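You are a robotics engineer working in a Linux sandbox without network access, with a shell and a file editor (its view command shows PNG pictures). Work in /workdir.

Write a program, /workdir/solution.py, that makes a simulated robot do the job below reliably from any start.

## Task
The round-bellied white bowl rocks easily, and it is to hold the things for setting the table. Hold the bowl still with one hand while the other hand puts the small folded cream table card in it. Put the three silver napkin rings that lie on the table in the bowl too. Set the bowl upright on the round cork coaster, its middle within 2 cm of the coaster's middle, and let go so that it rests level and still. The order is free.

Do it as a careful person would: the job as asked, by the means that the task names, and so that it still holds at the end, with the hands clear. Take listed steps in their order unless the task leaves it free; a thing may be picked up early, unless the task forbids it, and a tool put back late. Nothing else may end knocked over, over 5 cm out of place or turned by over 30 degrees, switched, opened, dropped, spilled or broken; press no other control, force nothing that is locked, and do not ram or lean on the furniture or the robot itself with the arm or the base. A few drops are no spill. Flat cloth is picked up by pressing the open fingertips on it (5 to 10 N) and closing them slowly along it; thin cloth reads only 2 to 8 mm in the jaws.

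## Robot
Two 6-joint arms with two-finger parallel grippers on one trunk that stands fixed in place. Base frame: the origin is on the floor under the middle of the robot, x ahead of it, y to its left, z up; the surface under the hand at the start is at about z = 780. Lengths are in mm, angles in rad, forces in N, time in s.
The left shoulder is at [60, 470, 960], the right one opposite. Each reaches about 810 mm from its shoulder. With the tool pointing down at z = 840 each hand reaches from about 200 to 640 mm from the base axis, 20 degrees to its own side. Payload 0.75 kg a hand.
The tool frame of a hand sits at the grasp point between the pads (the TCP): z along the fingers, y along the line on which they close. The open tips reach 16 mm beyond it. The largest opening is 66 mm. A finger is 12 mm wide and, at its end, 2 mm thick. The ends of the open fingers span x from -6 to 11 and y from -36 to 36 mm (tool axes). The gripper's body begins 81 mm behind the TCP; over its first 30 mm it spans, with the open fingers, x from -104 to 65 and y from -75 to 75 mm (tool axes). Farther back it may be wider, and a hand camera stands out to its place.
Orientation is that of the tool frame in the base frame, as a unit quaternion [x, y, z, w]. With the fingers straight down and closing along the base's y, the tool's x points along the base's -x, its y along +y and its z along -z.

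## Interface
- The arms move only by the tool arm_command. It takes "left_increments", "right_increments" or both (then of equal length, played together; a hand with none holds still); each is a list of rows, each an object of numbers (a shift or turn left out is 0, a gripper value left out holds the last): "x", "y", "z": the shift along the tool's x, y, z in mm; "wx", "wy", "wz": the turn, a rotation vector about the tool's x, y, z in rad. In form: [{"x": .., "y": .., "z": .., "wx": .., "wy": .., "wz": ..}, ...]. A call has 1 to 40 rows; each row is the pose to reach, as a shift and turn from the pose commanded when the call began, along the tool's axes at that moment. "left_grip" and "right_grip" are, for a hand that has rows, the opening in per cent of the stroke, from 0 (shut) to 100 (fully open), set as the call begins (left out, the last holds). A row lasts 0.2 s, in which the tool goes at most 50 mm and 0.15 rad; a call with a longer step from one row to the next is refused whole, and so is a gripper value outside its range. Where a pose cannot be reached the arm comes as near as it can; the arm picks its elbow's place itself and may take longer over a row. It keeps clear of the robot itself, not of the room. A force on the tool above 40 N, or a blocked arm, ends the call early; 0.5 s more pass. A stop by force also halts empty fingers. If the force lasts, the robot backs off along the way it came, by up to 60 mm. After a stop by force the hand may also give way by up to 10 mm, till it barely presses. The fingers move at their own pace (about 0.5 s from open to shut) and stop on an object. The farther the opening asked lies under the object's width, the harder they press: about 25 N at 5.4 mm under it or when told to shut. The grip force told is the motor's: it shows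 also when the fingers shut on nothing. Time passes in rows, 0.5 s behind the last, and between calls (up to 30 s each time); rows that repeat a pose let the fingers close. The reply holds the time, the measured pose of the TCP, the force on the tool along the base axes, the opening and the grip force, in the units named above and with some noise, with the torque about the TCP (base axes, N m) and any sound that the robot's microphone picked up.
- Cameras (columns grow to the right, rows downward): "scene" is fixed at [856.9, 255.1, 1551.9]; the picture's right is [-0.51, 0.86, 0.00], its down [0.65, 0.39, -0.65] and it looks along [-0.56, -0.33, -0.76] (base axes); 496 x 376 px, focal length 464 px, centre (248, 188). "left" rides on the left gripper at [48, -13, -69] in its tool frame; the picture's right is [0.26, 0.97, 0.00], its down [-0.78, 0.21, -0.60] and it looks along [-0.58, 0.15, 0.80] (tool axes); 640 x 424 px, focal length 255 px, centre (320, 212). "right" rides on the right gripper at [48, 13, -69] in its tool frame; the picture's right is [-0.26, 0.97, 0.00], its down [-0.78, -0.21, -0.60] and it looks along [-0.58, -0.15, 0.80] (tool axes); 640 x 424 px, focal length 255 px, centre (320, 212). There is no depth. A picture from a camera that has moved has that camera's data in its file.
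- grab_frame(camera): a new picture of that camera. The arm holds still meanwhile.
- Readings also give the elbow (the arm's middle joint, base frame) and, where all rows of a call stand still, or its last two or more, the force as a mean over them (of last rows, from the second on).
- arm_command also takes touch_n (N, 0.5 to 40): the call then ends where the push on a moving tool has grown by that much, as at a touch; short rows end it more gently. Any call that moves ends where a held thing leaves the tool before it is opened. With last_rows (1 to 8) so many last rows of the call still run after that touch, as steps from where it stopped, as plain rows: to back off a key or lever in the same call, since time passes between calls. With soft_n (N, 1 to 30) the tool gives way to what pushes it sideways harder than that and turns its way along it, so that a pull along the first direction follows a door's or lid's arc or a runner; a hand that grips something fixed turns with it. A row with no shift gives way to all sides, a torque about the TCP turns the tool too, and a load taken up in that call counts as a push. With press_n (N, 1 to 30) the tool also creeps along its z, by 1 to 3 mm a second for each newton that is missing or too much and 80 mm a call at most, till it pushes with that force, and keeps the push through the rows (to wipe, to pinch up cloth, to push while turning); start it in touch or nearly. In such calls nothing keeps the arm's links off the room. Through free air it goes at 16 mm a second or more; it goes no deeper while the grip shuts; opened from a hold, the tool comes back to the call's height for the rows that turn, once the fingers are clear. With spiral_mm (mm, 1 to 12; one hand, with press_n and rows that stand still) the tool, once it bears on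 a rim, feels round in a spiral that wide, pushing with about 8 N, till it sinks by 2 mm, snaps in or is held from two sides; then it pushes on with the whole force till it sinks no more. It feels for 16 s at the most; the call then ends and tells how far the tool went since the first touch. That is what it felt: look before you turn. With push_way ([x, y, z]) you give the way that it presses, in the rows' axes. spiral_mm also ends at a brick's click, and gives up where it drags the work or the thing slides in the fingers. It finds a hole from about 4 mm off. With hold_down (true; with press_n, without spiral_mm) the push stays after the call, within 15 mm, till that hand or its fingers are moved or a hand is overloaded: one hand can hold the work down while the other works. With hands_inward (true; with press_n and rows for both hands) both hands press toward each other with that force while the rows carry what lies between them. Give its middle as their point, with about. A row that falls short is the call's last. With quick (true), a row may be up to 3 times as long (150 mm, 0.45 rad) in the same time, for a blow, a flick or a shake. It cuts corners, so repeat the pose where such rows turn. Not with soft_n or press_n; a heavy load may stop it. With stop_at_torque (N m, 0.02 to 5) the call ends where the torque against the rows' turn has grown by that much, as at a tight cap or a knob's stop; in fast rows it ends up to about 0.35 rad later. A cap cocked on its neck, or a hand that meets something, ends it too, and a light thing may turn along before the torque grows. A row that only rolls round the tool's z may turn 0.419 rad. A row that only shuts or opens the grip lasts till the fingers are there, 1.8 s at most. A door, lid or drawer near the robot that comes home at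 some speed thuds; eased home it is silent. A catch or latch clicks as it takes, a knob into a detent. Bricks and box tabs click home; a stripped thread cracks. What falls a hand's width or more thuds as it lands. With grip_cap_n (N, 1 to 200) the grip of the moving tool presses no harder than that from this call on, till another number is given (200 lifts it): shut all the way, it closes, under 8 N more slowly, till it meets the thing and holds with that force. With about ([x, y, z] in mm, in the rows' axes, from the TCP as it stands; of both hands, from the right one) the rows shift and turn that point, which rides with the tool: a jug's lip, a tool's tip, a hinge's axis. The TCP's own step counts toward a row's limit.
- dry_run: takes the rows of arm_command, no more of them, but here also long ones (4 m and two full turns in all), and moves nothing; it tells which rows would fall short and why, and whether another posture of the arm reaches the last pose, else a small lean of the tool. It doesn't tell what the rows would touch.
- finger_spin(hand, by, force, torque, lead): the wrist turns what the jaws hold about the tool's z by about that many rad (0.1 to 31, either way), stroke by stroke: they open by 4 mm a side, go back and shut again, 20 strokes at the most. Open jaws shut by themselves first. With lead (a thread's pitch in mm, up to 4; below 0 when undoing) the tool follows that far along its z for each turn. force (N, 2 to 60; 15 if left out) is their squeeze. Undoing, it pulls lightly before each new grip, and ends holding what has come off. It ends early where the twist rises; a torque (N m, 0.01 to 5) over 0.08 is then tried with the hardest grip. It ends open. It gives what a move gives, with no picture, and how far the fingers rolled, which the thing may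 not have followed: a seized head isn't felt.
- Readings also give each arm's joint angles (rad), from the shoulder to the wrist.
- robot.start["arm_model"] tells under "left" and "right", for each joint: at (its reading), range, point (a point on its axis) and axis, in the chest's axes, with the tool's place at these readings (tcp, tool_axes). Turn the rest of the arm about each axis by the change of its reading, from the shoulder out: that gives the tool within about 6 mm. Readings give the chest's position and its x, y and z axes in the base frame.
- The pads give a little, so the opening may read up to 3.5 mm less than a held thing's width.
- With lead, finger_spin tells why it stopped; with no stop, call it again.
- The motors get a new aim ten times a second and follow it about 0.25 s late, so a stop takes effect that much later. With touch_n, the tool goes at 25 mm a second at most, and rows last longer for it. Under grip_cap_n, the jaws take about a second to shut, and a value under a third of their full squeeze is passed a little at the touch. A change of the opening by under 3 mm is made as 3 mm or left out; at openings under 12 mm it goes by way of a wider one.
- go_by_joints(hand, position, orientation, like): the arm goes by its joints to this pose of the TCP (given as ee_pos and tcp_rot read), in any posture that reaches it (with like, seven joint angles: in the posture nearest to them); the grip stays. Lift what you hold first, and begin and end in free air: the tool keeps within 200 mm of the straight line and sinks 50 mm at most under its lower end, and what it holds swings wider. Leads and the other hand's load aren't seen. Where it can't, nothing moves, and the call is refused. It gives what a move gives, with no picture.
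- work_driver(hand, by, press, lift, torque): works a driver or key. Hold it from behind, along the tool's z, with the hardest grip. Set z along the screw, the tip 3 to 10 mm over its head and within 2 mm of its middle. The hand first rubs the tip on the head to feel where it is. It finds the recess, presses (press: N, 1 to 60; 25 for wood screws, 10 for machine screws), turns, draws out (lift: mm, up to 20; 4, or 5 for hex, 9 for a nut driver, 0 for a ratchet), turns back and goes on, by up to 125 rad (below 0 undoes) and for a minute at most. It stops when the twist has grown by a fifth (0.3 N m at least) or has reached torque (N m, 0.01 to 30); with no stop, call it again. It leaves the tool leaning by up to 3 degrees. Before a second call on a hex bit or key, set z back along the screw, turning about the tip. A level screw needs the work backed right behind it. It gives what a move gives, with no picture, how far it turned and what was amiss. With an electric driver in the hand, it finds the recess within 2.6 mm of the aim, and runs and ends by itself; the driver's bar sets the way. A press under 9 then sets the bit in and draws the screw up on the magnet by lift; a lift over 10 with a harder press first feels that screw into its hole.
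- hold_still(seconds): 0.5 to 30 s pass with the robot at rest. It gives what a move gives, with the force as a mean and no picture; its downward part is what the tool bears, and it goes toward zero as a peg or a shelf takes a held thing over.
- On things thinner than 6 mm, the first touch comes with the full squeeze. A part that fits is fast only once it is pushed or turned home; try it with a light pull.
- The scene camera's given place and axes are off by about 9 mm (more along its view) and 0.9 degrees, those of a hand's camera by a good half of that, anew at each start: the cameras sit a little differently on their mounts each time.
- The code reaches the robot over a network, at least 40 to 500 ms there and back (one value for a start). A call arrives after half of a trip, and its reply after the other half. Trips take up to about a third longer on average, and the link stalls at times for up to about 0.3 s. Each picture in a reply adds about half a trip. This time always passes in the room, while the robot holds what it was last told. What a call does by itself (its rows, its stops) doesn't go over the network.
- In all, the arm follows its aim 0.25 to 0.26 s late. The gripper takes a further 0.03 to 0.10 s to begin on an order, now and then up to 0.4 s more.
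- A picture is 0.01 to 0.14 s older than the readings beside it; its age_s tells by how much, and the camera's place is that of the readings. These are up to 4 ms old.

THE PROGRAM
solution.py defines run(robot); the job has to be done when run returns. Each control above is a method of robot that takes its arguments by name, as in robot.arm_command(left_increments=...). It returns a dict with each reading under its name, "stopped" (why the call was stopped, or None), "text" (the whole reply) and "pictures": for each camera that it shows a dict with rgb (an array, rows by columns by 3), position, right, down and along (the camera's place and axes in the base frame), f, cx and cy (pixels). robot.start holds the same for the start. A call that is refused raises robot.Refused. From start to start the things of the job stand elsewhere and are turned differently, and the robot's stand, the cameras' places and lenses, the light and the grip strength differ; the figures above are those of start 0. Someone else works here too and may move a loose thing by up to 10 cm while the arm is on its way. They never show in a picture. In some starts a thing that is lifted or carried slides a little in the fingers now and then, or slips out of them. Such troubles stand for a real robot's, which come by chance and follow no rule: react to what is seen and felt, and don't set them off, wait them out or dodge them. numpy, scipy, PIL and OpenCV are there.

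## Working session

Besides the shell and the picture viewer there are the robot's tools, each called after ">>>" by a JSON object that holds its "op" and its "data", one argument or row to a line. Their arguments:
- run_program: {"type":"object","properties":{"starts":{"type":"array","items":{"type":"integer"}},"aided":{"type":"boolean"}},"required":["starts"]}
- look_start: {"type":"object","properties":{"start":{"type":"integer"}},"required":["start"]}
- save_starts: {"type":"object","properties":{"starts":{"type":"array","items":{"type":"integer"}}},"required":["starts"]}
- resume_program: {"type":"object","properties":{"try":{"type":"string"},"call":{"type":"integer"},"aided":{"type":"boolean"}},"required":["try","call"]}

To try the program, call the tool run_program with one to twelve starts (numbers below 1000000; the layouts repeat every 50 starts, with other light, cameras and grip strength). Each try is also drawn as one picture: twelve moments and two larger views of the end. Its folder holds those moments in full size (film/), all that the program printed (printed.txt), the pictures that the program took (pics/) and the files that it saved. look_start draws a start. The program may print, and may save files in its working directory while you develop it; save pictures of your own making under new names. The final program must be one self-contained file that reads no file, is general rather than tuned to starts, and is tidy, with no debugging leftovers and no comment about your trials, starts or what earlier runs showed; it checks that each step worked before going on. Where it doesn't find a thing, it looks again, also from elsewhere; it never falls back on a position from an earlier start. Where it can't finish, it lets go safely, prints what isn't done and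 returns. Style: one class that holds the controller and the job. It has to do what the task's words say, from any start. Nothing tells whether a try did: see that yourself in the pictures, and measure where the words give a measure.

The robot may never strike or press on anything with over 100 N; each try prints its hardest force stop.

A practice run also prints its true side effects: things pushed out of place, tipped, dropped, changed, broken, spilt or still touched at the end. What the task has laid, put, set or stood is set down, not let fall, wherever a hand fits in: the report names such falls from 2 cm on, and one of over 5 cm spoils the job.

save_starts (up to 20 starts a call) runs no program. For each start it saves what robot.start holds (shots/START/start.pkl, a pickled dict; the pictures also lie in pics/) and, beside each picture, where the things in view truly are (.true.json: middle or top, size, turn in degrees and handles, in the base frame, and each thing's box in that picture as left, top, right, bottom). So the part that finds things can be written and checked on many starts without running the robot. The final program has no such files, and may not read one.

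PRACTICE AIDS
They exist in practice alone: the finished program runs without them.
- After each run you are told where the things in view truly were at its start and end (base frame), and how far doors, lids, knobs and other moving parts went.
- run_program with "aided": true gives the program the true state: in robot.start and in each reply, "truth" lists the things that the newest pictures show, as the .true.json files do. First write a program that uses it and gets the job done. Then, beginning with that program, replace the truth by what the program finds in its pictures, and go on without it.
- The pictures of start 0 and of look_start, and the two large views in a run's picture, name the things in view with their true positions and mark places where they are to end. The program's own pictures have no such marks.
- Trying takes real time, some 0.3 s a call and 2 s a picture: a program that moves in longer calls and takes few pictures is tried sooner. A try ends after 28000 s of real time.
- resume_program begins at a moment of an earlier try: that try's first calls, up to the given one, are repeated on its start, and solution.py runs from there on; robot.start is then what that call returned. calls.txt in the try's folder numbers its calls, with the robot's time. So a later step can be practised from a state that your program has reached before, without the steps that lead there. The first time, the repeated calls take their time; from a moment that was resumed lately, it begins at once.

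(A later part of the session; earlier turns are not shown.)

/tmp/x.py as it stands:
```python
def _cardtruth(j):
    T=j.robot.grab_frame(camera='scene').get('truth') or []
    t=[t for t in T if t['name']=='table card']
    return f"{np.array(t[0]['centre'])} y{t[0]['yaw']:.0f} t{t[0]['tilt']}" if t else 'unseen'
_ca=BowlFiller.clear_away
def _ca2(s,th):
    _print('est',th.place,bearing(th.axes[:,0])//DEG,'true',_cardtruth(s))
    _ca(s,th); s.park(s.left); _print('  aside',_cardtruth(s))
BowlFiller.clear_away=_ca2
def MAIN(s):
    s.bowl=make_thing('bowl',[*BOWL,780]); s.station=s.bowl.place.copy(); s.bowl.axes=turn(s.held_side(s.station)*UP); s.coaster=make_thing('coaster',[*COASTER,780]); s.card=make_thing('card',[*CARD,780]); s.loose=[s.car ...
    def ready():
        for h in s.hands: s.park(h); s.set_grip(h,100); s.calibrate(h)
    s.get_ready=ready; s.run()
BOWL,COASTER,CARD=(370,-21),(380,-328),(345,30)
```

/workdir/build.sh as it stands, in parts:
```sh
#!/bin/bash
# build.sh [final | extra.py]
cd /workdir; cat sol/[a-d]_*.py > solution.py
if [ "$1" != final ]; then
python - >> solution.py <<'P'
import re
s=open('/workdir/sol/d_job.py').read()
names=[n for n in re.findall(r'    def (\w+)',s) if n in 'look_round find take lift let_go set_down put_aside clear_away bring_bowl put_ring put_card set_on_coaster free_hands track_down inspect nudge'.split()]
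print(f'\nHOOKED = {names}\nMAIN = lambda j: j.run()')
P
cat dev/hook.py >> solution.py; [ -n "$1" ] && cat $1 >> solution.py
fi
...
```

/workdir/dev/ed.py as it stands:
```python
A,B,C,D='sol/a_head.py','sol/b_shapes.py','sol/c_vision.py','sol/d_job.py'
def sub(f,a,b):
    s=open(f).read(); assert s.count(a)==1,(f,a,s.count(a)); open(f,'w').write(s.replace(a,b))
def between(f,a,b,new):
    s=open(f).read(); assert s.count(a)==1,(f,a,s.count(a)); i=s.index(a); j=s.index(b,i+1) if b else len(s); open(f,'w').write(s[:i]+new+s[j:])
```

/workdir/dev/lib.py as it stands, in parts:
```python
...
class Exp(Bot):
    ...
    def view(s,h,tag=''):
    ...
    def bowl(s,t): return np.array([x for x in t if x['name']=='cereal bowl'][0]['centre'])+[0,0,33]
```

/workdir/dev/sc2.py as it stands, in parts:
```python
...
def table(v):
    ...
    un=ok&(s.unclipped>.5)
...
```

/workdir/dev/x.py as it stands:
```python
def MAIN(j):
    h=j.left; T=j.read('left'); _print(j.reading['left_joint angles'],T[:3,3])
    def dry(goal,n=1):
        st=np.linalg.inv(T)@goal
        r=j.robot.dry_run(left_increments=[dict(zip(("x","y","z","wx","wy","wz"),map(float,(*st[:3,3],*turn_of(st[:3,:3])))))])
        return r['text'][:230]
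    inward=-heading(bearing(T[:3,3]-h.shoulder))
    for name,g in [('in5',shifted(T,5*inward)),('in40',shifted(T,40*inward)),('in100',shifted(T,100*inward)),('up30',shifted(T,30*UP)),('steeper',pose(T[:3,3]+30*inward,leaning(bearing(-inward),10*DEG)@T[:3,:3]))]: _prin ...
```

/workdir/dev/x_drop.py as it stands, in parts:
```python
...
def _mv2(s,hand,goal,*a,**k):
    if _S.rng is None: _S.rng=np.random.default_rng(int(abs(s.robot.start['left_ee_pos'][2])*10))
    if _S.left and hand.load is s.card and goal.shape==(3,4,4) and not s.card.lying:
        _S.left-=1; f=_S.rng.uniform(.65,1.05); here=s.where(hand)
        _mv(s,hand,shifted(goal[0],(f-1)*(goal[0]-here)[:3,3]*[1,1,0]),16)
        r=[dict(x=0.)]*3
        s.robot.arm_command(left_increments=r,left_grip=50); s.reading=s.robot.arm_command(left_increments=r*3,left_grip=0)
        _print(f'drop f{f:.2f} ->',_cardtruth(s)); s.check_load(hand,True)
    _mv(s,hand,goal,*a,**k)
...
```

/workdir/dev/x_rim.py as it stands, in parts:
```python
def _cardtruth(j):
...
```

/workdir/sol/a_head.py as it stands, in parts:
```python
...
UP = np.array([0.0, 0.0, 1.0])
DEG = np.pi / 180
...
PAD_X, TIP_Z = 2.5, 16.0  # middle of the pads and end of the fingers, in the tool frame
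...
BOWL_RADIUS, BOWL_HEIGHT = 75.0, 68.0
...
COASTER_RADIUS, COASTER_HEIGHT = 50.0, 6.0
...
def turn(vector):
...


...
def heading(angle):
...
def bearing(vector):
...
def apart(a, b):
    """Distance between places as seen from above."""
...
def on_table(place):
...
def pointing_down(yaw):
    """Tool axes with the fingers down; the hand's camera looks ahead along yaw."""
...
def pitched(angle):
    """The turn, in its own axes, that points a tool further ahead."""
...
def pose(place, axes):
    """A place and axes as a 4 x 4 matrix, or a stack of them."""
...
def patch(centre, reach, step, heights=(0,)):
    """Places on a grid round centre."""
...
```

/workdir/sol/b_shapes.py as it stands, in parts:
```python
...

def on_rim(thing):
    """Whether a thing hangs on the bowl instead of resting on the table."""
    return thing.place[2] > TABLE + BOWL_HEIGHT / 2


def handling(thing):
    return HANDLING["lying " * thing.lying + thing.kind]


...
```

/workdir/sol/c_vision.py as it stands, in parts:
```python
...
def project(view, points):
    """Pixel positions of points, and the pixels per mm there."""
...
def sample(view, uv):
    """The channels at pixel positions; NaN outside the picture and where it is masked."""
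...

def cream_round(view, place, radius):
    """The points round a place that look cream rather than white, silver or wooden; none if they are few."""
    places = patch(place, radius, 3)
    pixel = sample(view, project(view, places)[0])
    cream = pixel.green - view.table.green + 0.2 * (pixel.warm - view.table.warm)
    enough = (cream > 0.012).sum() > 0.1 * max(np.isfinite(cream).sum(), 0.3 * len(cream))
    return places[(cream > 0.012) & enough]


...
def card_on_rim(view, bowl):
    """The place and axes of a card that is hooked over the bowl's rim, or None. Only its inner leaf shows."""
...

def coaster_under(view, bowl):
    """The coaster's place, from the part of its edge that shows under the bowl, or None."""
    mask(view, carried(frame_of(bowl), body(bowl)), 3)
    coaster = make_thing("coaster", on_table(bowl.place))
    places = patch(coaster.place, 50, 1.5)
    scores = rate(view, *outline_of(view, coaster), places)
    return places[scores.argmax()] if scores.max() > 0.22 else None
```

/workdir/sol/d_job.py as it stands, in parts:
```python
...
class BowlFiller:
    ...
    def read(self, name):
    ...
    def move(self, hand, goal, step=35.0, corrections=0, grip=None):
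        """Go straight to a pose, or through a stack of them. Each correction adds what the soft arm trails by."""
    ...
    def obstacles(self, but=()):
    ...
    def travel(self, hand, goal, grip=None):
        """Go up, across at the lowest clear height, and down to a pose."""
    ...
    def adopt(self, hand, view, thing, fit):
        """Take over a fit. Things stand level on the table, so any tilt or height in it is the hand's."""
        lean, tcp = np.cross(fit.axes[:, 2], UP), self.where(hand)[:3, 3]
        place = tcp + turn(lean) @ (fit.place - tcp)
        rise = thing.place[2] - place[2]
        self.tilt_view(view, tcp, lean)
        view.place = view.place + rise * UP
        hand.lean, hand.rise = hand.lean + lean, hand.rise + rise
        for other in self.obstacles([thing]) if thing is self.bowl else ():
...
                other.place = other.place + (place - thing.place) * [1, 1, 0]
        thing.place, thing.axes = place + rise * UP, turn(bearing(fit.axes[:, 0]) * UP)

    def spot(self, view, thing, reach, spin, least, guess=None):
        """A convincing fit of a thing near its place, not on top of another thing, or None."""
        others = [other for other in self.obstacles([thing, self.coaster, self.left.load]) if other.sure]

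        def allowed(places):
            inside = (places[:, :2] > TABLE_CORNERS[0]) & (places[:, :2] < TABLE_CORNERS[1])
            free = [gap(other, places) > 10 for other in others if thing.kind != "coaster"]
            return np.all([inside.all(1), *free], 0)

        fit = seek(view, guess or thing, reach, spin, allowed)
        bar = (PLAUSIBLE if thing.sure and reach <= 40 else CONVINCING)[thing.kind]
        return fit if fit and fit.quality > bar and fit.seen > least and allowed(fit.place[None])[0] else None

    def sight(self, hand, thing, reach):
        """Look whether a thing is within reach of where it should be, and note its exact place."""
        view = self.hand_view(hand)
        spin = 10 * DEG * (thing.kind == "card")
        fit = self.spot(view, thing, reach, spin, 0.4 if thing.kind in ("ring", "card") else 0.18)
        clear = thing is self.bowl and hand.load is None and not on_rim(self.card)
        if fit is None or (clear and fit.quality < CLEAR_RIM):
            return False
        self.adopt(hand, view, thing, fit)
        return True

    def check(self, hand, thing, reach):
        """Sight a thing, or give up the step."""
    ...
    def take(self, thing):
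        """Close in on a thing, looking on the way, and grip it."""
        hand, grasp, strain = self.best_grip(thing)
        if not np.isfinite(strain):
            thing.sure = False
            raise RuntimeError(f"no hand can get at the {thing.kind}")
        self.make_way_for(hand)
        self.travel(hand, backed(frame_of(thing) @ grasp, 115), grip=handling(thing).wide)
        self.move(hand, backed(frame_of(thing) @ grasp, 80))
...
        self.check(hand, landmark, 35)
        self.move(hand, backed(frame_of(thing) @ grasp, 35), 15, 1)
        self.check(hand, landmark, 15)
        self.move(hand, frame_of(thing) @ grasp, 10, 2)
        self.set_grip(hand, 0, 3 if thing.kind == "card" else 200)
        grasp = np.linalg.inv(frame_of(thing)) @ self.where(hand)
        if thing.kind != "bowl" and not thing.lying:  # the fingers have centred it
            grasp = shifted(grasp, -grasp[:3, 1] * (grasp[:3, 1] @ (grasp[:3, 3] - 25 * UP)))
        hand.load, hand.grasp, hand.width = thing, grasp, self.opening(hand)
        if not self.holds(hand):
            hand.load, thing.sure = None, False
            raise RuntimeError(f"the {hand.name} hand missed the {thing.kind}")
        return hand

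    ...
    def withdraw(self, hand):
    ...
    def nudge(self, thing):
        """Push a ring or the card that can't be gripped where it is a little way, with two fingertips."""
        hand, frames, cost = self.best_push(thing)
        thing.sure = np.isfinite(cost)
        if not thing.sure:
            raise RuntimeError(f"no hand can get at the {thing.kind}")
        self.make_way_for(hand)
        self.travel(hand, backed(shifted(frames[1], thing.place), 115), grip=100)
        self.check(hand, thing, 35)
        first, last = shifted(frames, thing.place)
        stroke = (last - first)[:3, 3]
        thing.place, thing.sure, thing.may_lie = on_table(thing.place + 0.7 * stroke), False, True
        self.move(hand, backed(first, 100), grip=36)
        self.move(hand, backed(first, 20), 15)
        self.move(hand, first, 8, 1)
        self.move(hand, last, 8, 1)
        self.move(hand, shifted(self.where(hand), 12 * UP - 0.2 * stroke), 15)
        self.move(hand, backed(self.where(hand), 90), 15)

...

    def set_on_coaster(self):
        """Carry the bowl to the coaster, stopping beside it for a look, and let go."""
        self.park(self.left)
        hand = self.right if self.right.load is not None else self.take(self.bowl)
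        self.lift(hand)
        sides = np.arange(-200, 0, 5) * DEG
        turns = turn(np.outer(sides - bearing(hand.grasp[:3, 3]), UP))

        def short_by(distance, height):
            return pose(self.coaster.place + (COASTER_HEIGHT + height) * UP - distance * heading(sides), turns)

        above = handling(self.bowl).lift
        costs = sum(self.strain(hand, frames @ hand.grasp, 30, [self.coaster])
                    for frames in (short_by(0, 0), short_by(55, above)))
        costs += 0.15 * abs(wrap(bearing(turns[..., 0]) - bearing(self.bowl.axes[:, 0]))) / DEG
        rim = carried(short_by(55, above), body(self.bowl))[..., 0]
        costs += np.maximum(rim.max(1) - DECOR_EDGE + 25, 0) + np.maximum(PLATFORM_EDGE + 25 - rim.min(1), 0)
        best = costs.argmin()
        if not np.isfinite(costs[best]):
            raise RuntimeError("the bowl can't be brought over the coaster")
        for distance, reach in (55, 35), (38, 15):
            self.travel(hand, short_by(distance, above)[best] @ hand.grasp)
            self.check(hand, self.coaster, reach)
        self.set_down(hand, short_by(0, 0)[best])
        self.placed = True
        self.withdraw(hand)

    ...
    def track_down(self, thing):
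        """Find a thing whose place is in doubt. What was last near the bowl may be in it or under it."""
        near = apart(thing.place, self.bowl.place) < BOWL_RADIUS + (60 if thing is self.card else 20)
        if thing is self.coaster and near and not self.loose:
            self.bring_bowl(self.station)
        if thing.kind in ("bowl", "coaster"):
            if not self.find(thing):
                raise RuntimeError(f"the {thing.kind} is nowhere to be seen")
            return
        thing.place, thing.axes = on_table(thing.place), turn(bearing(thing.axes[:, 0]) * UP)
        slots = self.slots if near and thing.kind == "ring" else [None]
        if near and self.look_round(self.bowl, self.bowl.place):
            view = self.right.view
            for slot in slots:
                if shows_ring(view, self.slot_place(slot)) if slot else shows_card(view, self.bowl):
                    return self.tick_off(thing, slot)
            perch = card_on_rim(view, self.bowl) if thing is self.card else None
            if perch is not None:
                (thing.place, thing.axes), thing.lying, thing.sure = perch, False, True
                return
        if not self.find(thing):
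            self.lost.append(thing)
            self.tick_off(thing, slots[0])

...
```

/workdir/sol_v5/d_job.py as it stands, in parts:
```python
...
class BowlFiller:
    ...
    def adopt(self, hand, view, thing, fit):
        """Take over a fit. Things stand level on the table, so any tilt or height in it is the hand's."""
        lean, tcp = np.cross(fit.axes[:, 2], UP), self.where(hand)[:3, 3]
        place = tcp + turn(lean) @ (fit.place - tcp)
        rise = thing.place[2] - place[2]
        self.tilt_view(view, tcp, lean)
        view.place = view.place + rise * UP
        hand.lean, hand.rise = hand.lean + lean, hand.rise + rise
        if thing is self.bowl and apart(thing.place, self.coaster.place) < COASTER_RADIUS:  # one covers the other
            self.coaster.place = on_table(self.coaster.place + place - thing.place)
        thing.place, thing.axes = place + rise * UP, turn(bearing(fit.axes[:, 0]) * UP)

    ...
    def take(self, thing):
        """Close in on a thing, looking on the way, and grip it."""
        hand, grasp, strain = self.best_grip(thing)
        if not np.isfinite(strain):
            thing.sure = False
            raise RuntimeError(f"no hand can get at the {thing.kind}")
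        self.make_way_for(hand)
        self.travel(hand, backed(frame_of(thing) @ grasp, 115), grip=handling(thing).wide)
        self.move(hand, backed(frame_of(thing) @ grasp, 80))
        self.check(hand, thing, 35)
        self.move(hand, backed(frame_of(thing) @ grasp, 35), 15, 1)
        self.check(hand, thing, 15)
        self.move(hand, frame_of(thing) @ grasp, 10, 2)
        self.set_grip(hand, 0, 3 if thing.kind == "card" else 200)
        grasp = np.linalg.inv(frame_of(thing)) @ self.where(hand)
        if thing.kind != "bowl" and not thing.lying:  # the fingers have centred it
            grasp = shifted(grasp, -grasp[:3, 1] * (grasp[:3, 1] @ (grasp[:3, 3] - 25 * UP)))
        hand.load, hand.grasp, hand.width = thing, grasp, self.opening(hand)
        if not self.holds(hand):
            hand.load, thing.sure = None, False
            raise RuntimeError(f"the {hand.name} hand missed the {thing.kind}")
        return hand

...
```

View /workdir/dev/m.png

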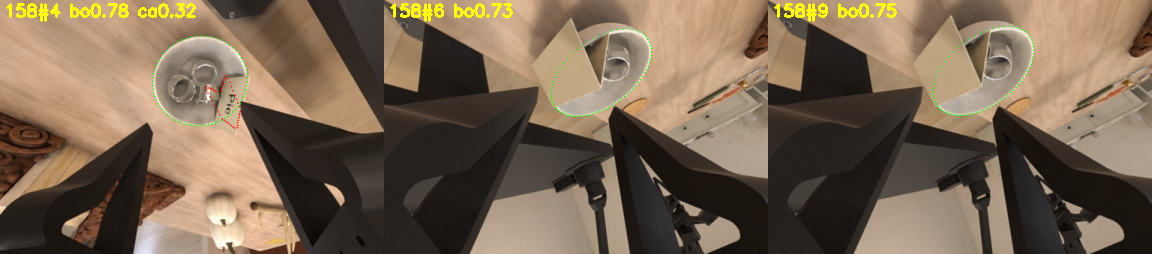

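```bash
cd /workdir; python - <<'E'
exec(open('dev/ed.py').read())
sub(D,'''        others = [other for other in self.obstacles([thing, self.coaster, self.left.load]) if other.sure]
''','''        others = [other for other in self.obstacles([thing, self.coaster, self.left.load])
                  if other.sure and not on_rim(other)]
''')
E
(cat dev/x_rim.py; echo "BOWL,COASTER,CARD=(370,-21),(380,-328),(345,30)") > /tmp/x.py; ./build.sh /tmp/x.py
```

```text
(no output)
```

>>> {"op": "resume_program", "data": {
  "try": "049_start158",
  "call": 168,
  "aided": true
}}

```text
start 158: the program ran to its end; ended at 405 s after 92 calls; force stops 0; side effects: none; picture: runs/053_start158/film.png
truly, at the start (base frame, mm): cereal bowl middle [468.0, -156.0, 814.0], turned 0.0 degrees; table card middle [394.0, 46.0, 808.0], turned -13.0 degrees; bowl top [468.0, -156.0, 788.0], turned 0.0 degrees; napkin ring middle [505.0, -24.0, 794.0], turned -78.0 degrees; napkin ring middle [366.0, 216.0, 794.0], turned -55.0 degrees; napkin ring middle [604.0, 131.0, 794.0], turned 147.0 degrees; coaster top [373.0, -335.0, 786.0], turned 55.0 degrees; coaster middle [373.0, -335.0, 783.0], turned 55.0 degrees
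truly, at the end (base frame, mm): cereal bowl middle [374.0, -334.0, 820.0], turned -6.0 degrees; table card middle [362.0, -336.0, 845.0], turned -75.0 degrees; bowl top [374.0, -334.0, 794.0], turned -6.0 degrees; napkin ring middle [362.0, -333.0, 808.0], turned -97.0 degrees; napkin ring middle [402.0, -353.0, 826.0], turned -41.0 degrees; napkin ring middle [385.0, -311.0, 821.0], turned 30.0 degrees; coaster top [373.0, -335.0, 786.0], turned 55.0 degrees; coaster middle [373.0, -335.0, 783.0], turned 55.0 degrees
est [357.  21. 830.] -141.0 true [351.  42. 856.] y25 t30
c22 Mishap: the card slipped out of the left hand.
est [346.   7. 830.] -151.0 true [347.  31. 845.] y30 t20
  aside [346. 123. 808.] y-50 t0
```

```bash
cd /workdir; grep -A14 "take card" runs/053_start158/trace.txt | head -34 | cut -c1-130; python - <<'E'
s=open('/workdir/dev/x_drop.py').read()
s=s.replace('uniform(.65,1.05)','uniform(.35,.72)').replace('left=3','left=2')
s=s[:s.index('_soc=')]
open('/workdir/dev/x_drop.py','w').write(s)
E
./build.sh dev/x_drop.py
```

```text
 271.2 c 13 take card[357.  21.]
 271.2 c 14       cmd r 12 [ 294. -424. 1008.] o 65.5 F [14.  3.  3.]
 275.2 c 15       cmd l 23 [357. 115. 978.] o 45.9 F [-10.  10.  -0.]
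 280.4 c 16       cmd l 2 [360.  97. 948.] o 45.9 F [-8. 10.  1.]
 281.4 c 17     seek #6 bowl 35 q0.76 s0.96 [375. -30. 790.] d [ 5. -2. 10.] tilt [2. 1.] 0.1s
 281.4 c 18       cmd l 5 [362.  70. 906.] o 45.9 F [-8.  9.  4.]
 283.1 c 19     seek #7 bowl 15 q0.69 s0.92 [372. -23. 779.] d [ 2.  0. -1.] tilt [-0. -0.] 0.0s
 283.1 c 20       cmd l 5 [364.  54. 873.] o 45.9 F [-8.  8.  4.]
 284.8 c 21       cmd l 5 [362.  51. 873.] o 18.2 F [-7.  9.  4.]
 287.6 c 21 lift left
 287.6 c 22       cmd l 6 [363.  51. 900.] o 0.0 F [ 3. -3.  0.] stopped in row 5 (left hand): the held thing left the tool; the c
 289.9 c 22 PRINT Mishap: the card slipped out of the left hand.
 289.9 c 22 free_hands
 289.9 c 23       cmd l 5 [363.  52. 900.] o 36.1 F [ 3. -2.  1.]
 291.6 c 24       cmd l 8 [363. 102. 973.] o 36.1 F [ 10. -11.  -2.]
--
 302.2 c 28 take card[346.   7.]
 302.2 c 29       cmd r 12 [ 294. -424. 1004.] o 65.5 F [13.  4.  3.]
 306.4 c 30       cmd l 13 [260.  43. 972.] o 45.9 F [-1. 13. -2.]
 309.6 c 31       cmd l 2 [276.  36. 944.] o 45.9 F [-3.  8.  1.]
 310.5 c 32     seek #10 bowl 35 q0.69 s0.68 [362. -30. 773.] d [-14.   1.  -7.] tilt [-0. -1.] 0.1s
 310.5 c 33       cmd l 5 [291.  24. 896.] o 45.9 F [-5. 12.  2.]
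 312.3 c 34     seek #11 bowl 15 q0.64 s0.61 [366. -31. 780.] d [1. 0. 0.] tilt [ 0. -0.] 0.0s
 312.3 c 35       cmd l 5 [310.  14. 868.] o 45.9 F [-6. 12.  4.]
 314.0 c 36       cmd l 5 [311.  14. 868.] o 16.5 F [-4. 13.  2.]
 317.6 c 36 lift left
 317.6 c 37       cmd l 5 [312.  17. 890.] o 13.7 F [-1.  1. -8.]
 319.7 c 37 put_aside left
 319.7 c 37 set_down left
 319.7 c 38       cmd l 3 [312.  20. 917.] o 13.7 F [ -0.   2. -10.]
 320.9 c 39       cmd l 21 [324. 143. 926.] o 13.7 F [  8. -12.  -3.]
--
 349.3 c 55 take card[335. 130.]
 349.3 c 56       cmd l 9 [296. 181. 935.] o 46.5 F [-6.  9.  0.]
```

>>> {"op": "run_program", "data": {
  "starts": [152,153,154,155,156,161,163,121],
  "aided": true
}}

```text
start 152: the program ran to its end; ended at 261 s after 177 calls; force stops 0; side effects: none; picture: runs/054_start152/film.png
truly, at the start (base frame, mm): cereal bowl middle [427.0, -31.0, 814.0], turned -30.0 degrees; table card middle [281.0, 140.0, 808.0], turned 15.0 degrees; bowl top [427.0, -31.0, 788.0], turned -30.0 degrees; napkin ring middle [413.0, 209.0, 794.0], turned -51.0 degrees; napkin ring middle [305.0, 357.0, 794.0], turned 121.0 degrees; napkin ring middle [520.0, 177.0, 794.0], turned 33.0 degrees; coaster top [512.0, -292.0, 786.0], turned 55.0 degrees; coaster middle [512.0, -292.0, 783.0], turned 55.0 degrees; glue-stained coverless book middle [741.0, -60.0, 860.0], turned 0.0 degrees; thin coverless book middle [743.0, -89.0, 865.0], turned 0.0 degrees; tall coverless book middle [743.0, -28.0, 864.0], turned 0.0 degrees; short pale coverless book middle [743.0, 1.0, 854.0], turned 0.0 degrees; dark carved bookend middle [739.0, 174.0, 878.0], turned -180.0 degrees; short tan coverless book middle [742.0, 34.0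, 853.0], turned 0.0 degrees; medium white pumpkin middle [645.0, 465.0, 833.0], turned -172.0 degrees
truly, at the end (base frame, mm): cereal bowl middle [508.0, -291.0, 820.0], turned -68.0 degrees; table card middle [497.0, -289.0, 845.0], turned -110.0 degrees; bowl top [508.0, -291.0, 794.0], turned -68.0 degrees; napkin ring middle [529.0, -319.0, 828.0], turned -72.0 degrees; napkin ring middle [496.0, -289.0, 808.0], turned 143.0 degrees; napkin ring middle [537.0, -270.0, 829.0], turned -82.0 degrees; coaster top [512.0, -292.0, 786.0], turned 55.0 degrees; coaster middle [512.0, -292.0, 783.0], turned 55.0 degrees; green candle lighter middle [675.0, -627.0, 790.0], turned 0.0 degrees
truly, parts that move: lighter gas slider slides from 0 (shut) to 12 (open) mm: 0 at the start, 0 to 0 on the way, 0 at the end; lighter trigger slides from 0 (shut) to 9 (open) mm: -0 at the start, -0 to -0 on the way, -0 at the end
drop f0.51 -> [293. 132. 791.] r158 y-21 t112
c114 Mishap: the card slipped out of the left hand.

start 153: the program ran to its end; ended at 417 s after 256 calls; force stops 0; side effects: none; picture: runs/054_start153/film.png
truly, at the start (base frame, mm): cereal bowl middle [486.0, -186.0, 814.0], turned -152.0 degrees; table card middle [459.0, 96.0, 808.0], turned -175.0 degrees; bowl top [486.0, -186.0, 788.0], turned -152.0 degrees; napkin ring middle [468.0, -9.0, 794.0], turned -174.0 degrees; napkin ring middle [414.0, 189.0, 794.0], turned -52.0 degrees; napkin ring middle [556.0, 191.0, 794.0], turned -167.0 degrees; coaster top [481.0, -371.0, 786.0], turned 84.0 degrees; coaster middle [481.0, -371.0, 783.0], turned 84.0 degrees
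truly, at the end (base frame, mm): cereal bowl middle [478.0, -371.0, 820.0], turned -145.0 degrees; table card middle [490.0, -329.0, 861.0], turned 109.0 degrees; bowl top [478.0, -371.0, 794.0], turned -145.0 degrees; napkin ring middle [510.0, -387.0, 827.0], turned -115.0 degrees; napkin ring middle [467.0, -376.0, 809.0], turned 8.0 degrees; napkin ring middle [494.0, -340.0, 826.0], turned 104.0 degrees; coaster top [481.0, -371.0, 786.0], turned 84.0 degrees; coaster middle [481.0, -371.0, 783.0], turned 84.0 degrees; shed antler middle [591.0, 662.0, 861.0], turned 84.0 degrees; medium white pumpkin middle [645.0, 365.0, 833.0], turned -172.0 degrees
truly, parts that move: lighter gas slider slides from 0 (shut) to 12 (open) mm: 0 at the start, 0 to 0 on the way, 0 at the end
c22 Mishap: the ring is not where it was.
c101 Mishap: the ring doesn't show in the bowl.
drop f0.46 -> [389.  43. 859.] r61 y119 t112
c142 Mishap: the card slipped out of the left hand.
astride est [368.  25. 830.] 119.0 true [390. -78. 859.] r59 y118 t112
c180 Mishap: the left hand missed the card.
c229 Mishap: the bowl is not where it was.
c256 Not done: a card was lost from sight.

start 154: the program ran to its end; ended at 273 s after 188 calls; force stops 0; side effects: none; picture: runs/054_start154/film.png
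truly, at the start (base frame, mm): cereal bowl middle [496.0, -108.0, 814.0], turned -152.0 degrees; table card middle [329.0, 149.0, 808.0], turned 178.0 degrees; bowl top [496.0, -108.0, 788.0], turned -152.0 degrees; napkin ring middle [616.0, 60.0, 794.0], turned 172.0 degrees; napkin ring middle [343.0, 271.0, 794.0], turned 176.0 degrees; napkin ring middle [431.0, 256.0, 794.0], turned -145.0 degrees; coaster top [572.0, -281.0, 786.0], turned -171.0 degrees; coaster middle [572.0, -281.0, 783.0], turned -171.0 degrees
truly, at the end (base frame, mm): cereal bowl middle [573.0, -281.0, 820.0], turned 146.0 degrees; table card middle [565.0, -268.0, 840.0], turned 26.0 degrees; bowl top [573.0, -281.0, 794.0], turned 146.0 degrees; napkin ring middle [607.0, -292.0, 830.0], turned 17.0 degrees; napkin ring middle [567.0, -314.0, 827.0], turned 134.0 degrees; napkin ring middle [570.0, -270.0, 808.0], turned -163.0 degrees; coaster top [572.0, -281.0, 786.0], turned -171.0 degrees; coaster middle [572.0, -281.0, 783.0], turned -171.0 degrees; medium white pumpkin middle [695.0, 415.0, 833.0], turned -172.0 degrees
truly, parts that move: lighter gas slider slides from 0 (shut) to 12 (open) mm: 0 at the start, 0 to 0 on the way, 0 at the end
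drop f0.51 -> [389.  42. 885.] r67 y118 t52
c109 Mishap: the card slipped out of the left hand.

start 155: the program ran to its end; ended at 320 s after 208 calls; force stops 0; side effects: table card was let fall 3 cm into its place; picture: runs/054_start155/film.png
truly, at the start (base frame, mm): cereal bowl middle [398.0, -122.0, 814.0], turned 60.0 degrees; table card middle [412.0, 41.0, 808.0], turned -14.0 degrees; bowl top [398.0, -122.0, 788.0], turned 60.0 degrees; napkin ring middle [574.0, -20.0, 794.0], turned 152.0 degrees; napkin ring middle [314.0, 179.0, 794.0], turned -140.0 degrees; napkin ring middle [555.0, 272.0, 794.0], turned 162.0 degrees; coaster top [410.0, -423.0, 786.0], turned 91.0 degrees
truly, at the end (base frame, mm): cereal bowl middle [413.0, -423.0, 820.0], turned 5.0 degrees; table card middle [424.0, -383.0, 860.0], turned -94.0 degrees; bowl top [413.0, -423.0, 794.0], turned 5.0 degrees; napkin ring middle [438.0, -448.0, 828.0], turned -129.0 degrees; napkin ring middle [400.0, -424.0, 810.0], turned -70.0 degrees; napkin ring middle [438.0, -399.0, 826.0], turned 53.0 degrees; coaster top [410.0, -423.0, 786.0], turned 90.0 degrees; coaster middle [410.0, -423.0, 783.0], turned 90.0 degrees; medium white pumpkin middle [695.0, 415.0, 833.0], turned -172.0 degrees
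c21 Mishap: the card is not where it was.
drop f0.50 -> [370.  26. 854.] r43 y-81 t105
c174 Mishap: the card slipped out of the left hand.

start 156: the program ran to its end; ended at 356 s after 225 calls; force stops 0; side effects: none; picture: runs/054_start156/film.png
truly, at the start (base frame, mm): cereal bowl middle [347.0, -179.0, 814.0], turned 60.0 degrees; table card middle [398.0, 19.0, 808.0], turned -178.0 degrees; bowl top [347.0, -179.0, 788.0], turned 60.0 degrees; napkin ring middle [523.0, -107.0, 794.0], turned -57.0 degrees; napkin ring middle [332.0, 155.0, 794.0], turned 97.0 degrees; napkin ring middle [406.0, 209.0, 794.0], turned 99.0 degrees; coaster top [295.0, -368.0, 786.0], turned -62.0 degrees; coaster middle [295.0, -368.0, 783.0], turned -62.0 degrees; dark carved bookend middle [739.0, 74.0, 878.0], turned -180.0 degrees; short tan coverless book middle [742.0, -66.0, 853.0], turned 0.0 degrees
truly, at the end (base frame, mm): cereal bowl middle [295.0, -359.0, 820.0], turned 20.0 degrees; table card middle [284.0, -356.0, 846.0], turned -103.0 degrees; bowl top [295.0, -359.0, 794.0], turned 20.0 degrees; napkin ring middle [320.0, -343.0, 824.0], turned -62.0 degrees; napkin ring middle [278.0, -356.0, 815.0], turned 121.0 degrees; napkin ring middle [307.0, -390.0, 824.0], turned 122.0 degrees; coaster top [295.0, -367.0, 786.0], turned -62.0 degrees; coaster middle [295.0, -367.0, 783.0], turned -62.0 degrees
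c116 Mishap: the card slipped out of the left hand.
drop f0.51 -> [295. 152. 791.] r176 y-40 t112
c150 Mishap: the card slipped out of the left hand.

start 161: the program ran to its end; ended at 350 s after 199 calls; force stops 0; side effects: none; picture: runs/054_start161/film.png
truly, at the start (base frame, mm): cereal bowl middle [412.0, -107.0, 814.0], turned -13.0 degrees; table card middle [300.0, 64.0, 808.0], turned -144.0 degrees; bowl top [412.0, -107.0, 788.0], turned -13.0 degrees; napkin ring middle [563.0, 4.0, 794.0], turned -35.0 degrees; napkin ring middle [291.0, 236.0, 794.0], turned 160.0 degrees; napkin ring middle [458.0, 212.0, 794.0], turned 45.0 degrees; coaster top [503.0, -388.0, 786.0], turned -97.0 degrees; coaster middle [503.0, -388.0, 783.0], turned -97.0 degrees; thin coverless book middle [743.0, -139.0, 865.0], turned 0.0 degrees; glue-stained coverless book middle [741.0, -110.0, 860.0], turned 0.0 degrees; tall coverless book middle [743.0, -78.0, 864.0], turned 0.0 degrees; dark carved bookend middle [739.0, 124.0, 878.0], turned -180.0 degrees
truly, at the end (base frame, mm): cereal bowl middle [503.0, -389.0, 820.0], turned -49.0 degrees; table card middle [379.0, 89.0, 825.0], turned -15.0 degrees; bowl top [503.0, -389.0, 794.0], turned -49.0 degrees; napkin ring middle [529.0, -367.0, 822.0], turned -109.0 degrees; napkin ring middle [522.0, -417.0, 820.0], turned -179.0 degrees; napkin ring middle [484.0, -384.0, 817.0], turned 64.0 degrees; coaster top [503.0, -388.0, 786.0], turned -97.0 degrees; coaster middle [503.0, -388.0, 783.0], turned -97.0 degrees; medium white pumpkin middle [645.0, 415.0, 833.0], turned -172.0 degrees; shed antler middle [591.0, 712.0, 861.0], turned 84.0 degrees
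truly, parts that move: lighter gas slider slides from 0 (shut) to 12 (open) mm: 0 at the start, 0 to 0 on the way, 0 at the end
c20 Mishap: the bowl is not where it was.
drop f0.44 -> [379.  89. 825.] r127 y-15 t90
c125 Mishap: the card slipped out of the left hand.
c199 Not done: a card was lost from sight.

start 163: the program ran to its end; ended at 446 s after 279 calls; force stops 0; side effects: none; picture: runs/054_start163/film.png
truly, at the start (base frame, mm): cereal bowl middle [460.0, -106.0, 814.0], turned 32.0 degrees; table card middle [259.0, 84.0, 808.0], turned 79.0 degrees; bowl top [460.0, -106.0, 788.0], turned 32.0 degrees; napkin ring middle [340.0, 47.0, 794.0], turned 112.0 degrees; napkin ring middle [387.0, 157.0, 794.0], turned -59.0 degrees; napkin ring middle [486.0, 156.0, 794.0], turned -101.0 degrees; coaster top [440.0, -339.0, 786.0], turned 51.0 degrees; coaster middle [440.0, -339.0, 783.0], turned 51.0 degrees; thin coverless book middle [743.0, -139.0, 865.0], turned 0.0 degrees; glue-stained coverless book middle [741.0, -110.0, 860.0], turned 0.0 degrees; brown carved bookend middle [746.0, -273.0, 878.0], turned 0.0 degrees; tall coverless book middle [743.0, -78.0, 864.0], turned 0.0 degrees; short pale coverless book middle [743.0, -49.0, 854.0], turned 0.0 degrees; short tan coverless book middle [742.0, -16.0, 853.0], turned 0.0 degrees
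truly, at the end (base frame, mm): cereal bowl middle [443.0, -335.0, 820.0], turned 27.0 degrees; table card middle [431.0, -339.0, 846.0], turned -79.0 degrees; bowl top [443.0, -335.0, 794.0], turned 27.0 degrees; napkin ring middle [433.0, -341.0, 808.0], turned 167.0 degrees; napkin ring middle [470.0, -361.0, 832.0], turned -46.0 degrees; napkin ring middle [455.0, -318.0, 819.0], turned 134.0 degrees; coaster top [440.0, -339.0, 786.0], turned 51.0 degrees; coaster middle [440.0, -339.0, 783.0], turned 51.0 degrees
truly, parts that move: lighter gas slider slides from 0 (shut) to 12 (open) mm: 0 at the start, 0 to 0 on the way, 0 at the end
c120 Mishap: the card slipped out of the left hand.
drop f0.52 -> [295. 143. 791.] r173 y-24 t112
c176 Mishap: the card slipped out of the left hand.
c207 Mishap: the card slipped out of the left hand.

start 121: the program ran to its end; ended at 378 s after 246 calls; force stops 0; side effects: none; picture: runs/054_start121/film.png
truly, at the start (base frame, mm): cereal bowl middle [355.0, -133.0, 814.0], turned 142.0 degrees; table card middle [392.0, 82.0, 808.0], turned 98.0 degrees; bowl top [355.0, -133.0, 788.0], turned 142.0 degrees; napkin ring middle [589.0, 62.0, 794.0], turned 105.0 degrees; napkin ring middle [394.0, 214.0, 794.0], turned -29.0 degrees; napkin ring middle [525.0, 164.0, 794.0], turned -42.0 degrees; coaster top [330.0, -396.0, 786.0], turned 125.0 degrees; coaster middle [330.0, -396.0, 783.0], turned 125.0 degrees
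truly, at the end (base frame, mm): cereal bowl middle [329.0, -400.0, 820.0], turned 97.0 degrees; table card middle [338.0, -377.0, 855.0], turned 132.0 degrees; bowl top [329.0, -400.0, 794.0], turned 97.0 degrees; napkin ring middle [353.0, -374.0, 829.0], turned 12.0 degrees; napkin ring middle [317.0, -400.0, 808.0], turned 12.0 degrees; napkin ring middle [354.0, -425.0, 827.0], turned -17.0 degrees; coaster top [330.0, -396.0, 786.0], turned 125.0 degrees; coaster middle [330.0, -396.0, 783.0], turned 125.0 degrees; medium white pumpkin middle [645.0, 415.0, 833.0], turned -172.0 degrees
c23 Mishap: the card slipped out of the left hand.
c49 Mishap: the bowl slid in the right hand.
c160 Mishap: the card slipped out of the left hand.
drop f0.59 -> [386.  33. 859.] r56 y130 t112
c198 Mishap: the card slipped out of the left hand.
astride est [376.  26. 830.] 106.0 true [386.  33. 859.] r56 y130 t112
c219 Mishap: the left hand missed the card.
```

```bash
cd /workdir; sed -n '/c142 PRINT/,/c235/p' runs/054_start153/trace.txt | grep -v "cmd\|TRUE" | cut -c1-120 | head -60; sed -n '/c125 PRINT/,/c150/p' runs/054_start161/trace.txt | grep -v "cmd\|TRUE" | cut -c1-120 | head -24
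```

```text
 237.7 c142 PRINT Mishap: the card slipped out of the left hand.
 237.7 c142 free_hands
 242.0 c145 let_go right
 246.5 c148 track_down bowl[368. -20.]
 246.5 c148 find bowl[368. -20.]
 246.5 c148 look_round bowl[368. -20.]
 252.4 c151     seek #47 bowl 135 q0.80 s0.93 [373. -15. 782.] d [5. 5. 2.] tilt [0. 1.] 1.0s
 252.4 c151     seek #47 card 45 q0.37 s1.00 [409.  59. 792.] d [32. -3. 12.] tilt [-0. -1.] 0.2s
 252.4 c151 track_down card[377.  61.]
 252.4 c151 look_round bowl[369. -14.]
 255.0 c153     seek #48 bowl 135 q0.80 s0.93 [369. -14. 780.] d [0. 0. 0.] tilt [0. 0.] 1.1s
 255.0 c153     seek #48 card 45 q0.48 s1.00 [408.  61. 792.] d [31. -1. 12.] tilt [-4. -3.] 0.2s
 255.0 c153      shows_card False
 255.0 c153      card_on_rim (array([374.,  29., 830.]), np.float64(119.0))
 255.0 c153 bring_bowl
 255.0 c153 take bowl[368. -14.]
 260.4 c156     seek #49 bowl 35 q0.58 s0.43 [362. -16. 778.] d [-6. -2. -2.] tilt [-1. -1.] 0.1s
 262.4 c158     seek #50 bowl 15 q0.78 s0.32 [363. -18. 781.] d [-1.  1.  1.] tilt [-0.  0.] 0.0s
 266.4 c160 lift right
 268.3 c161 set_down right
 277.9 c168 let_go right
 285.0 c173 clear_away card[368.  25.]
 285.0 c173 take card[368.  25.]
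 289.4 c176     seek #54 bowl 35 q0.70 s0.71 [ 380. -130.  785.] d [20. 10.  5.] tilt [0. 1.] 0.0s
 291.2 c178     seek #55 bowl 15 q0.70 s0.53 [ 379. -130.  780.] d [ 1. -1. -0.] tilt [-0. -0.] 0.0s
 297.6 c180 PRINT Mishap: the left hand missed the card.
 297.6 c180 free_hands
 301.8 c182 track_down card[387.  35.]
 301.8 c182 find card[387.  35.]
 301.8 c182 look_round card[387.  35.]
 303.9 c184     seek #56 card 135 q0.04 s0.97 [370. -34. 783.] d [-17. -68.   3.] tilt [-0.  0.] 0.1s
 303.9 c184     seek #56 cardL 135 q0.21 s0.73 [362. -49. 783.] d [-25. -84.   3.] tilt [0. 0.] 0.1s
 303.9 c184 look_round card[387.  35.]
 307.7 c186     seek #57 card 135 q0.22 s0.77 [427. -46. 782.] d [ 40. -80.   2.] tilt [3. 1.] 0.2s
 307.7 c186     seek #57 cardL 135 q0.26 s0.62 [354. -44. 780.] d [-33. -78.   0.] tilt [-2. -1.] 0.3s
 311.7 c188 look_round card[387.  35.]
 315.7 c190     seek #59 card 135 q0.36 s0.49 [222. -16. 783.] d [-131.    8.    3.] tilt [ 0. -0.] 0.2s
 315.7 c190     seek #59 cardL 135 q0.20 s0.74 [241. -32. 783.] d [-112.   -8.    3.] tilt [0. 0.] 0.4s
 315.7 c190 look_round card[387.  35.]
 320.1 c192     seek #60 card 135 q0.32 s1.00 [649. 404. 781.] d [24. 20.  1.] tilt [1. 1.] 0.9s
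 320.1 c192     seek #60 cardL 135 q0.34 s0.95 [685. 320. 784.] d [ 60. -64.   4.] tilt [1. 0.] 1.4s
 320.1 c192 look_round card[387.  35.]
 331.6 c197     seek #61 card 135 q0.04 s1.00 [ 711. -179.  784.] d [  14. -119.    4.] tilt [-0.  0.] 0.2s
 331.6 c197     seek #61 cardL 135 q0.02 s1.00 [ 693. -190.  781.] d [  -4. -130.    1.] tilt [-0.  0.] 0.3s
 331.6 c197 look_round card[387.  35.]
 339.6 c201     seek #62 card 135 q0.31 s1.00 [212.  18. 784.] d [-108.  -66.    4.] tilt [-1.  5.] 0.1s
 339.6 c201     seek #62 cardL 135 q0.33 s0.74 [220.   1. 784.] d [-100.  -83.    4.] tilt [-1.  0.] 0.2s
 339.6 c201 look_round card[387.  35.]
 342.1 c203     seek #63 card 135 q0.00 s1.00 [500.  84. 780.] d [0. 0. 0.] tilt [0. 0.] 0.1s
 342.1 c203     seek #63 cardL 135 q0.00 s1.00 [500.  84. 780.] d [0. 0. 0.] tilt [0. 0.] 0.1s
 342.1 c203 look_round card[387.  35.]
 344.9 c205     seek #64 card 135 q0.31 s0.57 [ 338. -114.  780.] d [ 18. -30.   0.] tilt [-0. -1.] 0.4s
 344.9 c205     seek #64 cardL 135 q0.48 s0.43 [433. -77. 784.] d [113.   7.   4.] tilt [-0.  0.] 0.6s
 344.9 c205 look_round card[387.  35.]
 348.0 c207     seek #65 card 135 q0.02 s0.65 [443. -93. 780.] d [-57.  -9.  -0.] tilt [ 0. -0.] 0.1s
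 348.0 c207     seek #65 cardL 135 q0.00 s1.00 [500. -84. 780.] d [0. 0. 0.] tilt [0. 0.] 0.1s
 348.0 c207 look_round card[387.  35.]
 351.2 c209     seek #66 card 135 q0.10 s0.94 [214. 168. 786.] d [-106.  -84.    6.] tilt [ 0. -0.] 0.1s
 351.2 c209     seek #66 cardL 135 q0.08 s0.79 [235. 161. 786.] d [-85. -91.   6.] tilt [ 0. -0.] 0.1s
 351.2 c209 look_round card[387.  35.]
 218.9 c125 PRINT Mishap: the card slipped out of the left hand.
 218.9 c125 free_hands
 224.5 c128 let_go right
 229.6 c131 track_down bowl[363. -35.]
 229.6 c131 find bowl[363. -35.]
 229.6 c131 look_round bowl[363. -35.]
 236.0 c134     seek #44 bowl 135 q1.00 s0.90 [353. -38. 779.] d [-10.  -3.  -1.] tilt [-0. -1.] 1.1s
 236.0 c134     seek #44 card 45 q0.47 s0.46 [362.  91. 791.] d [-16.  42.  11.] tilt [-1. -1.] 0.2s
 236.0 c134 track_down card[378.  49.]
 236.0 c134 look_round bowl[358. -38.]
 239.1 c136     seek #45 bowl 135 q0.99 s0.92 [358. -38. 780.] d [-0.  0.  0.] tilt [-0.  0.] 1.0s
 239.1 c136     seek #45 card 45 q0.33 s0.62 [364.  47. 776.] d [-14.  -2.  -4.] tilt [ 0. -0.] 0.2s
 239.1 c136      shows_card False
 239.1 c136      card_on_rim None
 239.1 c136 find card[378.  49.]
 239.1 c136 look_round card[378.  49.]
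 247.2 c139     seek #46 card 135 q0.32 s1.00 [395.  79. 794.] d [17. 30. 14.] tilt [-0.  2.] 0.3s
 247.2 c139     seek #46 cardL 135 q0.25 s0.84 [400.  59. 766.] d [ 22.  10. -14.] tilt [-1. -0.] 0.5s
 247.2 c139 look_round card[378.  49.]
 252.1 c141     seek #47 card 135 q0.31 s0.96 [400.  86. 780.] d [22. 37.  0.] tilt [-1.  3.] 0.4s
 252.1 c141     seek #47 cardL 135 q0.43 s0.82 [389.  75. 786.] d [11. 26.  6.] tilt [-1. -1.] 0.6s
 257.0 c143 look_round card[378.  49.]
 261.6 c145     seek #49 card 135 q0.11 s0.77 [ 229. -131.  784.] d [-128.    1.    4.] tilt [0. 2.] 0.1s
 261.6 c145     seek #49 cardL 135 q0.05 s0.86 [ 241. -138.  783.] d [-116.   -6.    3.] tilt [ 0. -0.] 0.2s
```

```bash
cd /workdir; mkdir -p sol_hook; cp sol/* sol_hook/; python - <<'E'
exec(open('dev/ed.py').read())
between(C,'def cream_round(view','def coaster_under','''def card_offset(view, bowl):
    """Where in the bowl's mouth it is cream rather than white or silver, from its middle; or None."""
    offsets = patch(0 * UP, BOWL_RADIUS - 7, 3)
    inside = sample(view, project(view, bowl.place + BOWL_HEIGHT * UP + offsets)[0])
    cream = inside.green - view.table.green + 0.2 * (inside.warm - view.table.warm)
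    enough = (cream > 0.012).sum() > 0.1 * max(np.isfinite(cream).sum(), 0.3 * len(cream))
    return offsets[cream > 0.012].mean(0) if enough else None


def shows_card(view, bowl):
    """Whether the card shows well inside the bowl."""
    offset = card_offset(view, bowl)
    return offset is not None and apart(offset, 0) < BOWL_RADIUS / 2


''')
between(B,'def on_rim(thing):','def handling','')
sub(D,'''        others = [other for other in self.obstacles([thing, self.coaster, self.left.load])
                  if other.sure and not on_rim(other)]
''','''        others = [other for other in self.obstacles([thing, self.coaster, self.left.load]) if other.sure]
''')
sub(D,'''        for other in self.obstacles([thing]) if thing is self.bowl else ():
            if apart(other.place, thing.place) < COASTER_RADIUS or on_rim(other):  # it goes with the bowl
                other.place = other.place + (place - thing.place) * [1, 1, 0]
''','''        if thing is self.bowl and apart(thing.place, self.coaster.place) < COASTER_RADIUS:  # one covers the other
            self.coaster.place = on_table(self.coaster.place + place - thing.place)
''')
sub(D,'''        landmark = self.bowl if on_rim(thing) else thing
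        self.check(hand, landmark, 35)
''','''        self.check(hand, thing, 35)
''')
sub(D,'self.check(hand, landmark, 15)','self.check(hand, thing, 15)')
sub(D,'hand.load is None and not on_rim(self.card)','hand.load is None and self.card.sure')
sub(D,'''        thing.place, thing.axes = on_table(thing.place), turn(bearing(thing.axes[:, 0]) * UP)
''','')
sub(D,'''            perch = card_on_rim(view, self.bowl) if thing is self.card else None
            if perch is not None:
                (thing.place, thing.axes), thing.lying, thing.sure = perch, False, True
                return
''','''            offset = card_offset(view, self.bowl) if thing is self.card else None
            if offset is not None:
                return self.slide_card_in(bearing(offset))
''')
sub(D,'''    def set_on_coaster(self):''','''    def slide_card_in(self, side):
        """Push a card that has slipped onto the rim towards the middle, with the bowl held still."""
        hand, axes = self.left, pointing_down(side + np.pi) @ pitched(30 * DEG)

        def at(radius, height):
            tip = self.bowl.place + radius * heading(side) + (BOWL_HEIGHT + height) * UP
            return pose(tip - axes @ [PAD_X, 0, TIP_Z], axes)

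        self.card.place = self.bowl.place
        self.take(self.bowl)
        self.travel(hand, at(150, 70), grip=45)
        self.check(hand, self.bowl, 40)
        self.move(hand, at(130, 9), 12, 2)
        self.move(hand, at(50, 9), 6)
        self.move(hand, at(90, 80), 12)
        self.withdraw(self.right)

    def set_on_coaster(self):''')
E
grep -n "card.sure\|\.sure" sol/d_job.py
```

```text
87:            thing.place, thing.axes, thing.sure = on_table(below[:3, 3]), turn(bearing(below[:3, 0]) * UP), False
92:                self.card.place, self.card.sure = thing.place, False
241:        others = [other for other in self.obstacles([thing, self.coaster, self.left.load]) if other.sure]
249:        bar = (PLAUSIBLE if thing.sure and reach <= 40 else CONVINCING)[thing.kind]
257:        clear = thing is self.bowl and hand.load is None and self.card.sure
266:            thing.sure = False
312:        if thing.kind in ("ring", "card") and self.bowl.sure:  # what is in the bowl doesn't count
325:        thing.sure = True
327:            if not other.sure and apart(other.place, place) < 200:
331:                    other.sure = True
340:        known = [other for other in self.obstacles([thing]) if other.sure]
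393:            thing.sure = False
408:            hand.load, thing.sure = None, False
451:        thing.sure = np.isfinite(cost)
452:        if not thing.sure:
459:        thing.place, thing.sure, thing.may_lie = on_table(thing.place + 0.7 * stroke), False, True
574:        ring.place, ring.sure = self.bowl.place, False
604:        card.place, card.sure = self.bowl.place, False
667:                self.placed = self.coaster.sure = bool(offsets)
671:            self.bowl.sure = False
701:            if not thing.sure:
736:                near = self.coaster.sure and apart(self.bowl.place, self.coaster.place) < BOWL_RADIUS + 20
742:                hand.load.sure = False
```

```bash
cd /workdir; python - <<'E'
exec(open('dev/ed.py').read())
sub(D,'hand.load is None and self.card.sure','hand.load is None and (self.card.sure or not self.loose)')
sub(D,'''                return self.slide_card_in(bearing(offset))
''','''                self.slide_card_in(bearing(offset))
                raise RuntimeError("the card had come to rest on the rim")
''')
sub(D,'''        self.move(hand, at(90, 80), 12)
        self.withdraw(self.right)
''','''        self.move(hand, at(90, 80), 12)
''')
E
grep -n "lying\|LYING\|may_lie" sol/*.py | cut -c1-170
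```

```text
sol/a_head.py:44:    "lying ring": SimpleNamespace(wide=100, loose=95, holding=(23, 57), lift=35),
sol/a_head.py:46:    "lying card": SimpleNamespace(wide=58, loose=35, holding=(-2, 28), lift=35),
sol/a_head.py:54:LYING_DOUBT = {"ring": 0.3, "card": 0.05}  # how much better than standing a thing must fit to count as lying
sol/b_shapes.py:5:def make_thing(kind, place, yaw=0.0, lying=False):
sol/b_shapes.py:7:    return SimpleNamespace(kind=kind, place=np.array(place, float), axes=turn(yaw * UP), lying=lying,
sol/b_shapes.py:8:                           may_lie=kind == "card", sure=False)
sol/b_shapes.py:11:def card_corners(lying):
sol/b_shapes.py:16:    if lying:
sol/b_shapes.py:25:        corners = card_corners(thing.lying)
sol/b_shapes.py:28:               "ring": ((RING_RADIUS, 0), (RING_RADIUS, 2 * RING_RADIUS if thing.lying else RING_HEIGHT))}
sol/b_shapes.py:73:    return SimpleNamespace(kind=thing.kind, lying=thing.lying, place=thing.place if place is None else place,
sol/b_shapes.py:78:    return HANDLING["lying " * thing.lying + thing.kind]
sol/b_shapes.py:92:    if thing.kind == "card" and thing.lying:  # by the faces of the leaf that stands up
sol/c_vision.py:189:        return card_outline(view, thing.place, card_corners(thing.lying) @ thing.axes.T), card_edge
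sol/c_vision.py:200:def lying_ring_among(view, places):
sol/c_vision.py:221:    if thing.kind == "ring" and thing.lying:
sol/c_vision.py:222:        return lying_ring_among(view, places[places[:, 2] == thing.place[2]])
sol/d_job.py:88:            thing.may_lie = thing is not self.bowl
sol/d_job.py:218:            for part in card_corners(hand.load.lying)[LEAVES] if hand.load is self.card else [body(hand.load)]:
sol/d_job.py:314:        for lying in (False, True) if thing.may_lie else (False,):
sol/d_job.py:315:            spin = (np.pi if lying else np.pi / 2) * (thing.kind == "card")
sol/d_job.py:316:            guess = make_thing(thing.kind, place, bearing(thing.axes[:, 0]), lying)
sol/d_job.py:320:                fits.append((fit.quality - (LYING_DOUBT[thing.kind] if lying else 0), lying, fit))
sol/d_job.py:323:        _, thing.lying, fit = max(fits, key=lambda entry: entry[0])
sol/d_job.py:404:        if thing.kind != "bowl" and not thing.lying:  # the fingers have centred it
sol/d_job.py:459:        thing.place, thing.sure, thing.may_lie = on_table(thing.place + 0.7 * stroke), False, True
sol/d_job.py:573:        self.move(hand, over_slot(slot.height + 25 * amiss + 4 * ring.lying), 7, 2)
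sol/d_job.py:588:        roll = -50 * DEG if card.lying and hand.grasp[1, 1] < 0 else 50 * DEG  # the free leaf goes underneath
sol/d_job.py:719:            step, due = self.put_ring, [ring for ring in rings if not ring.lying] or rings
```

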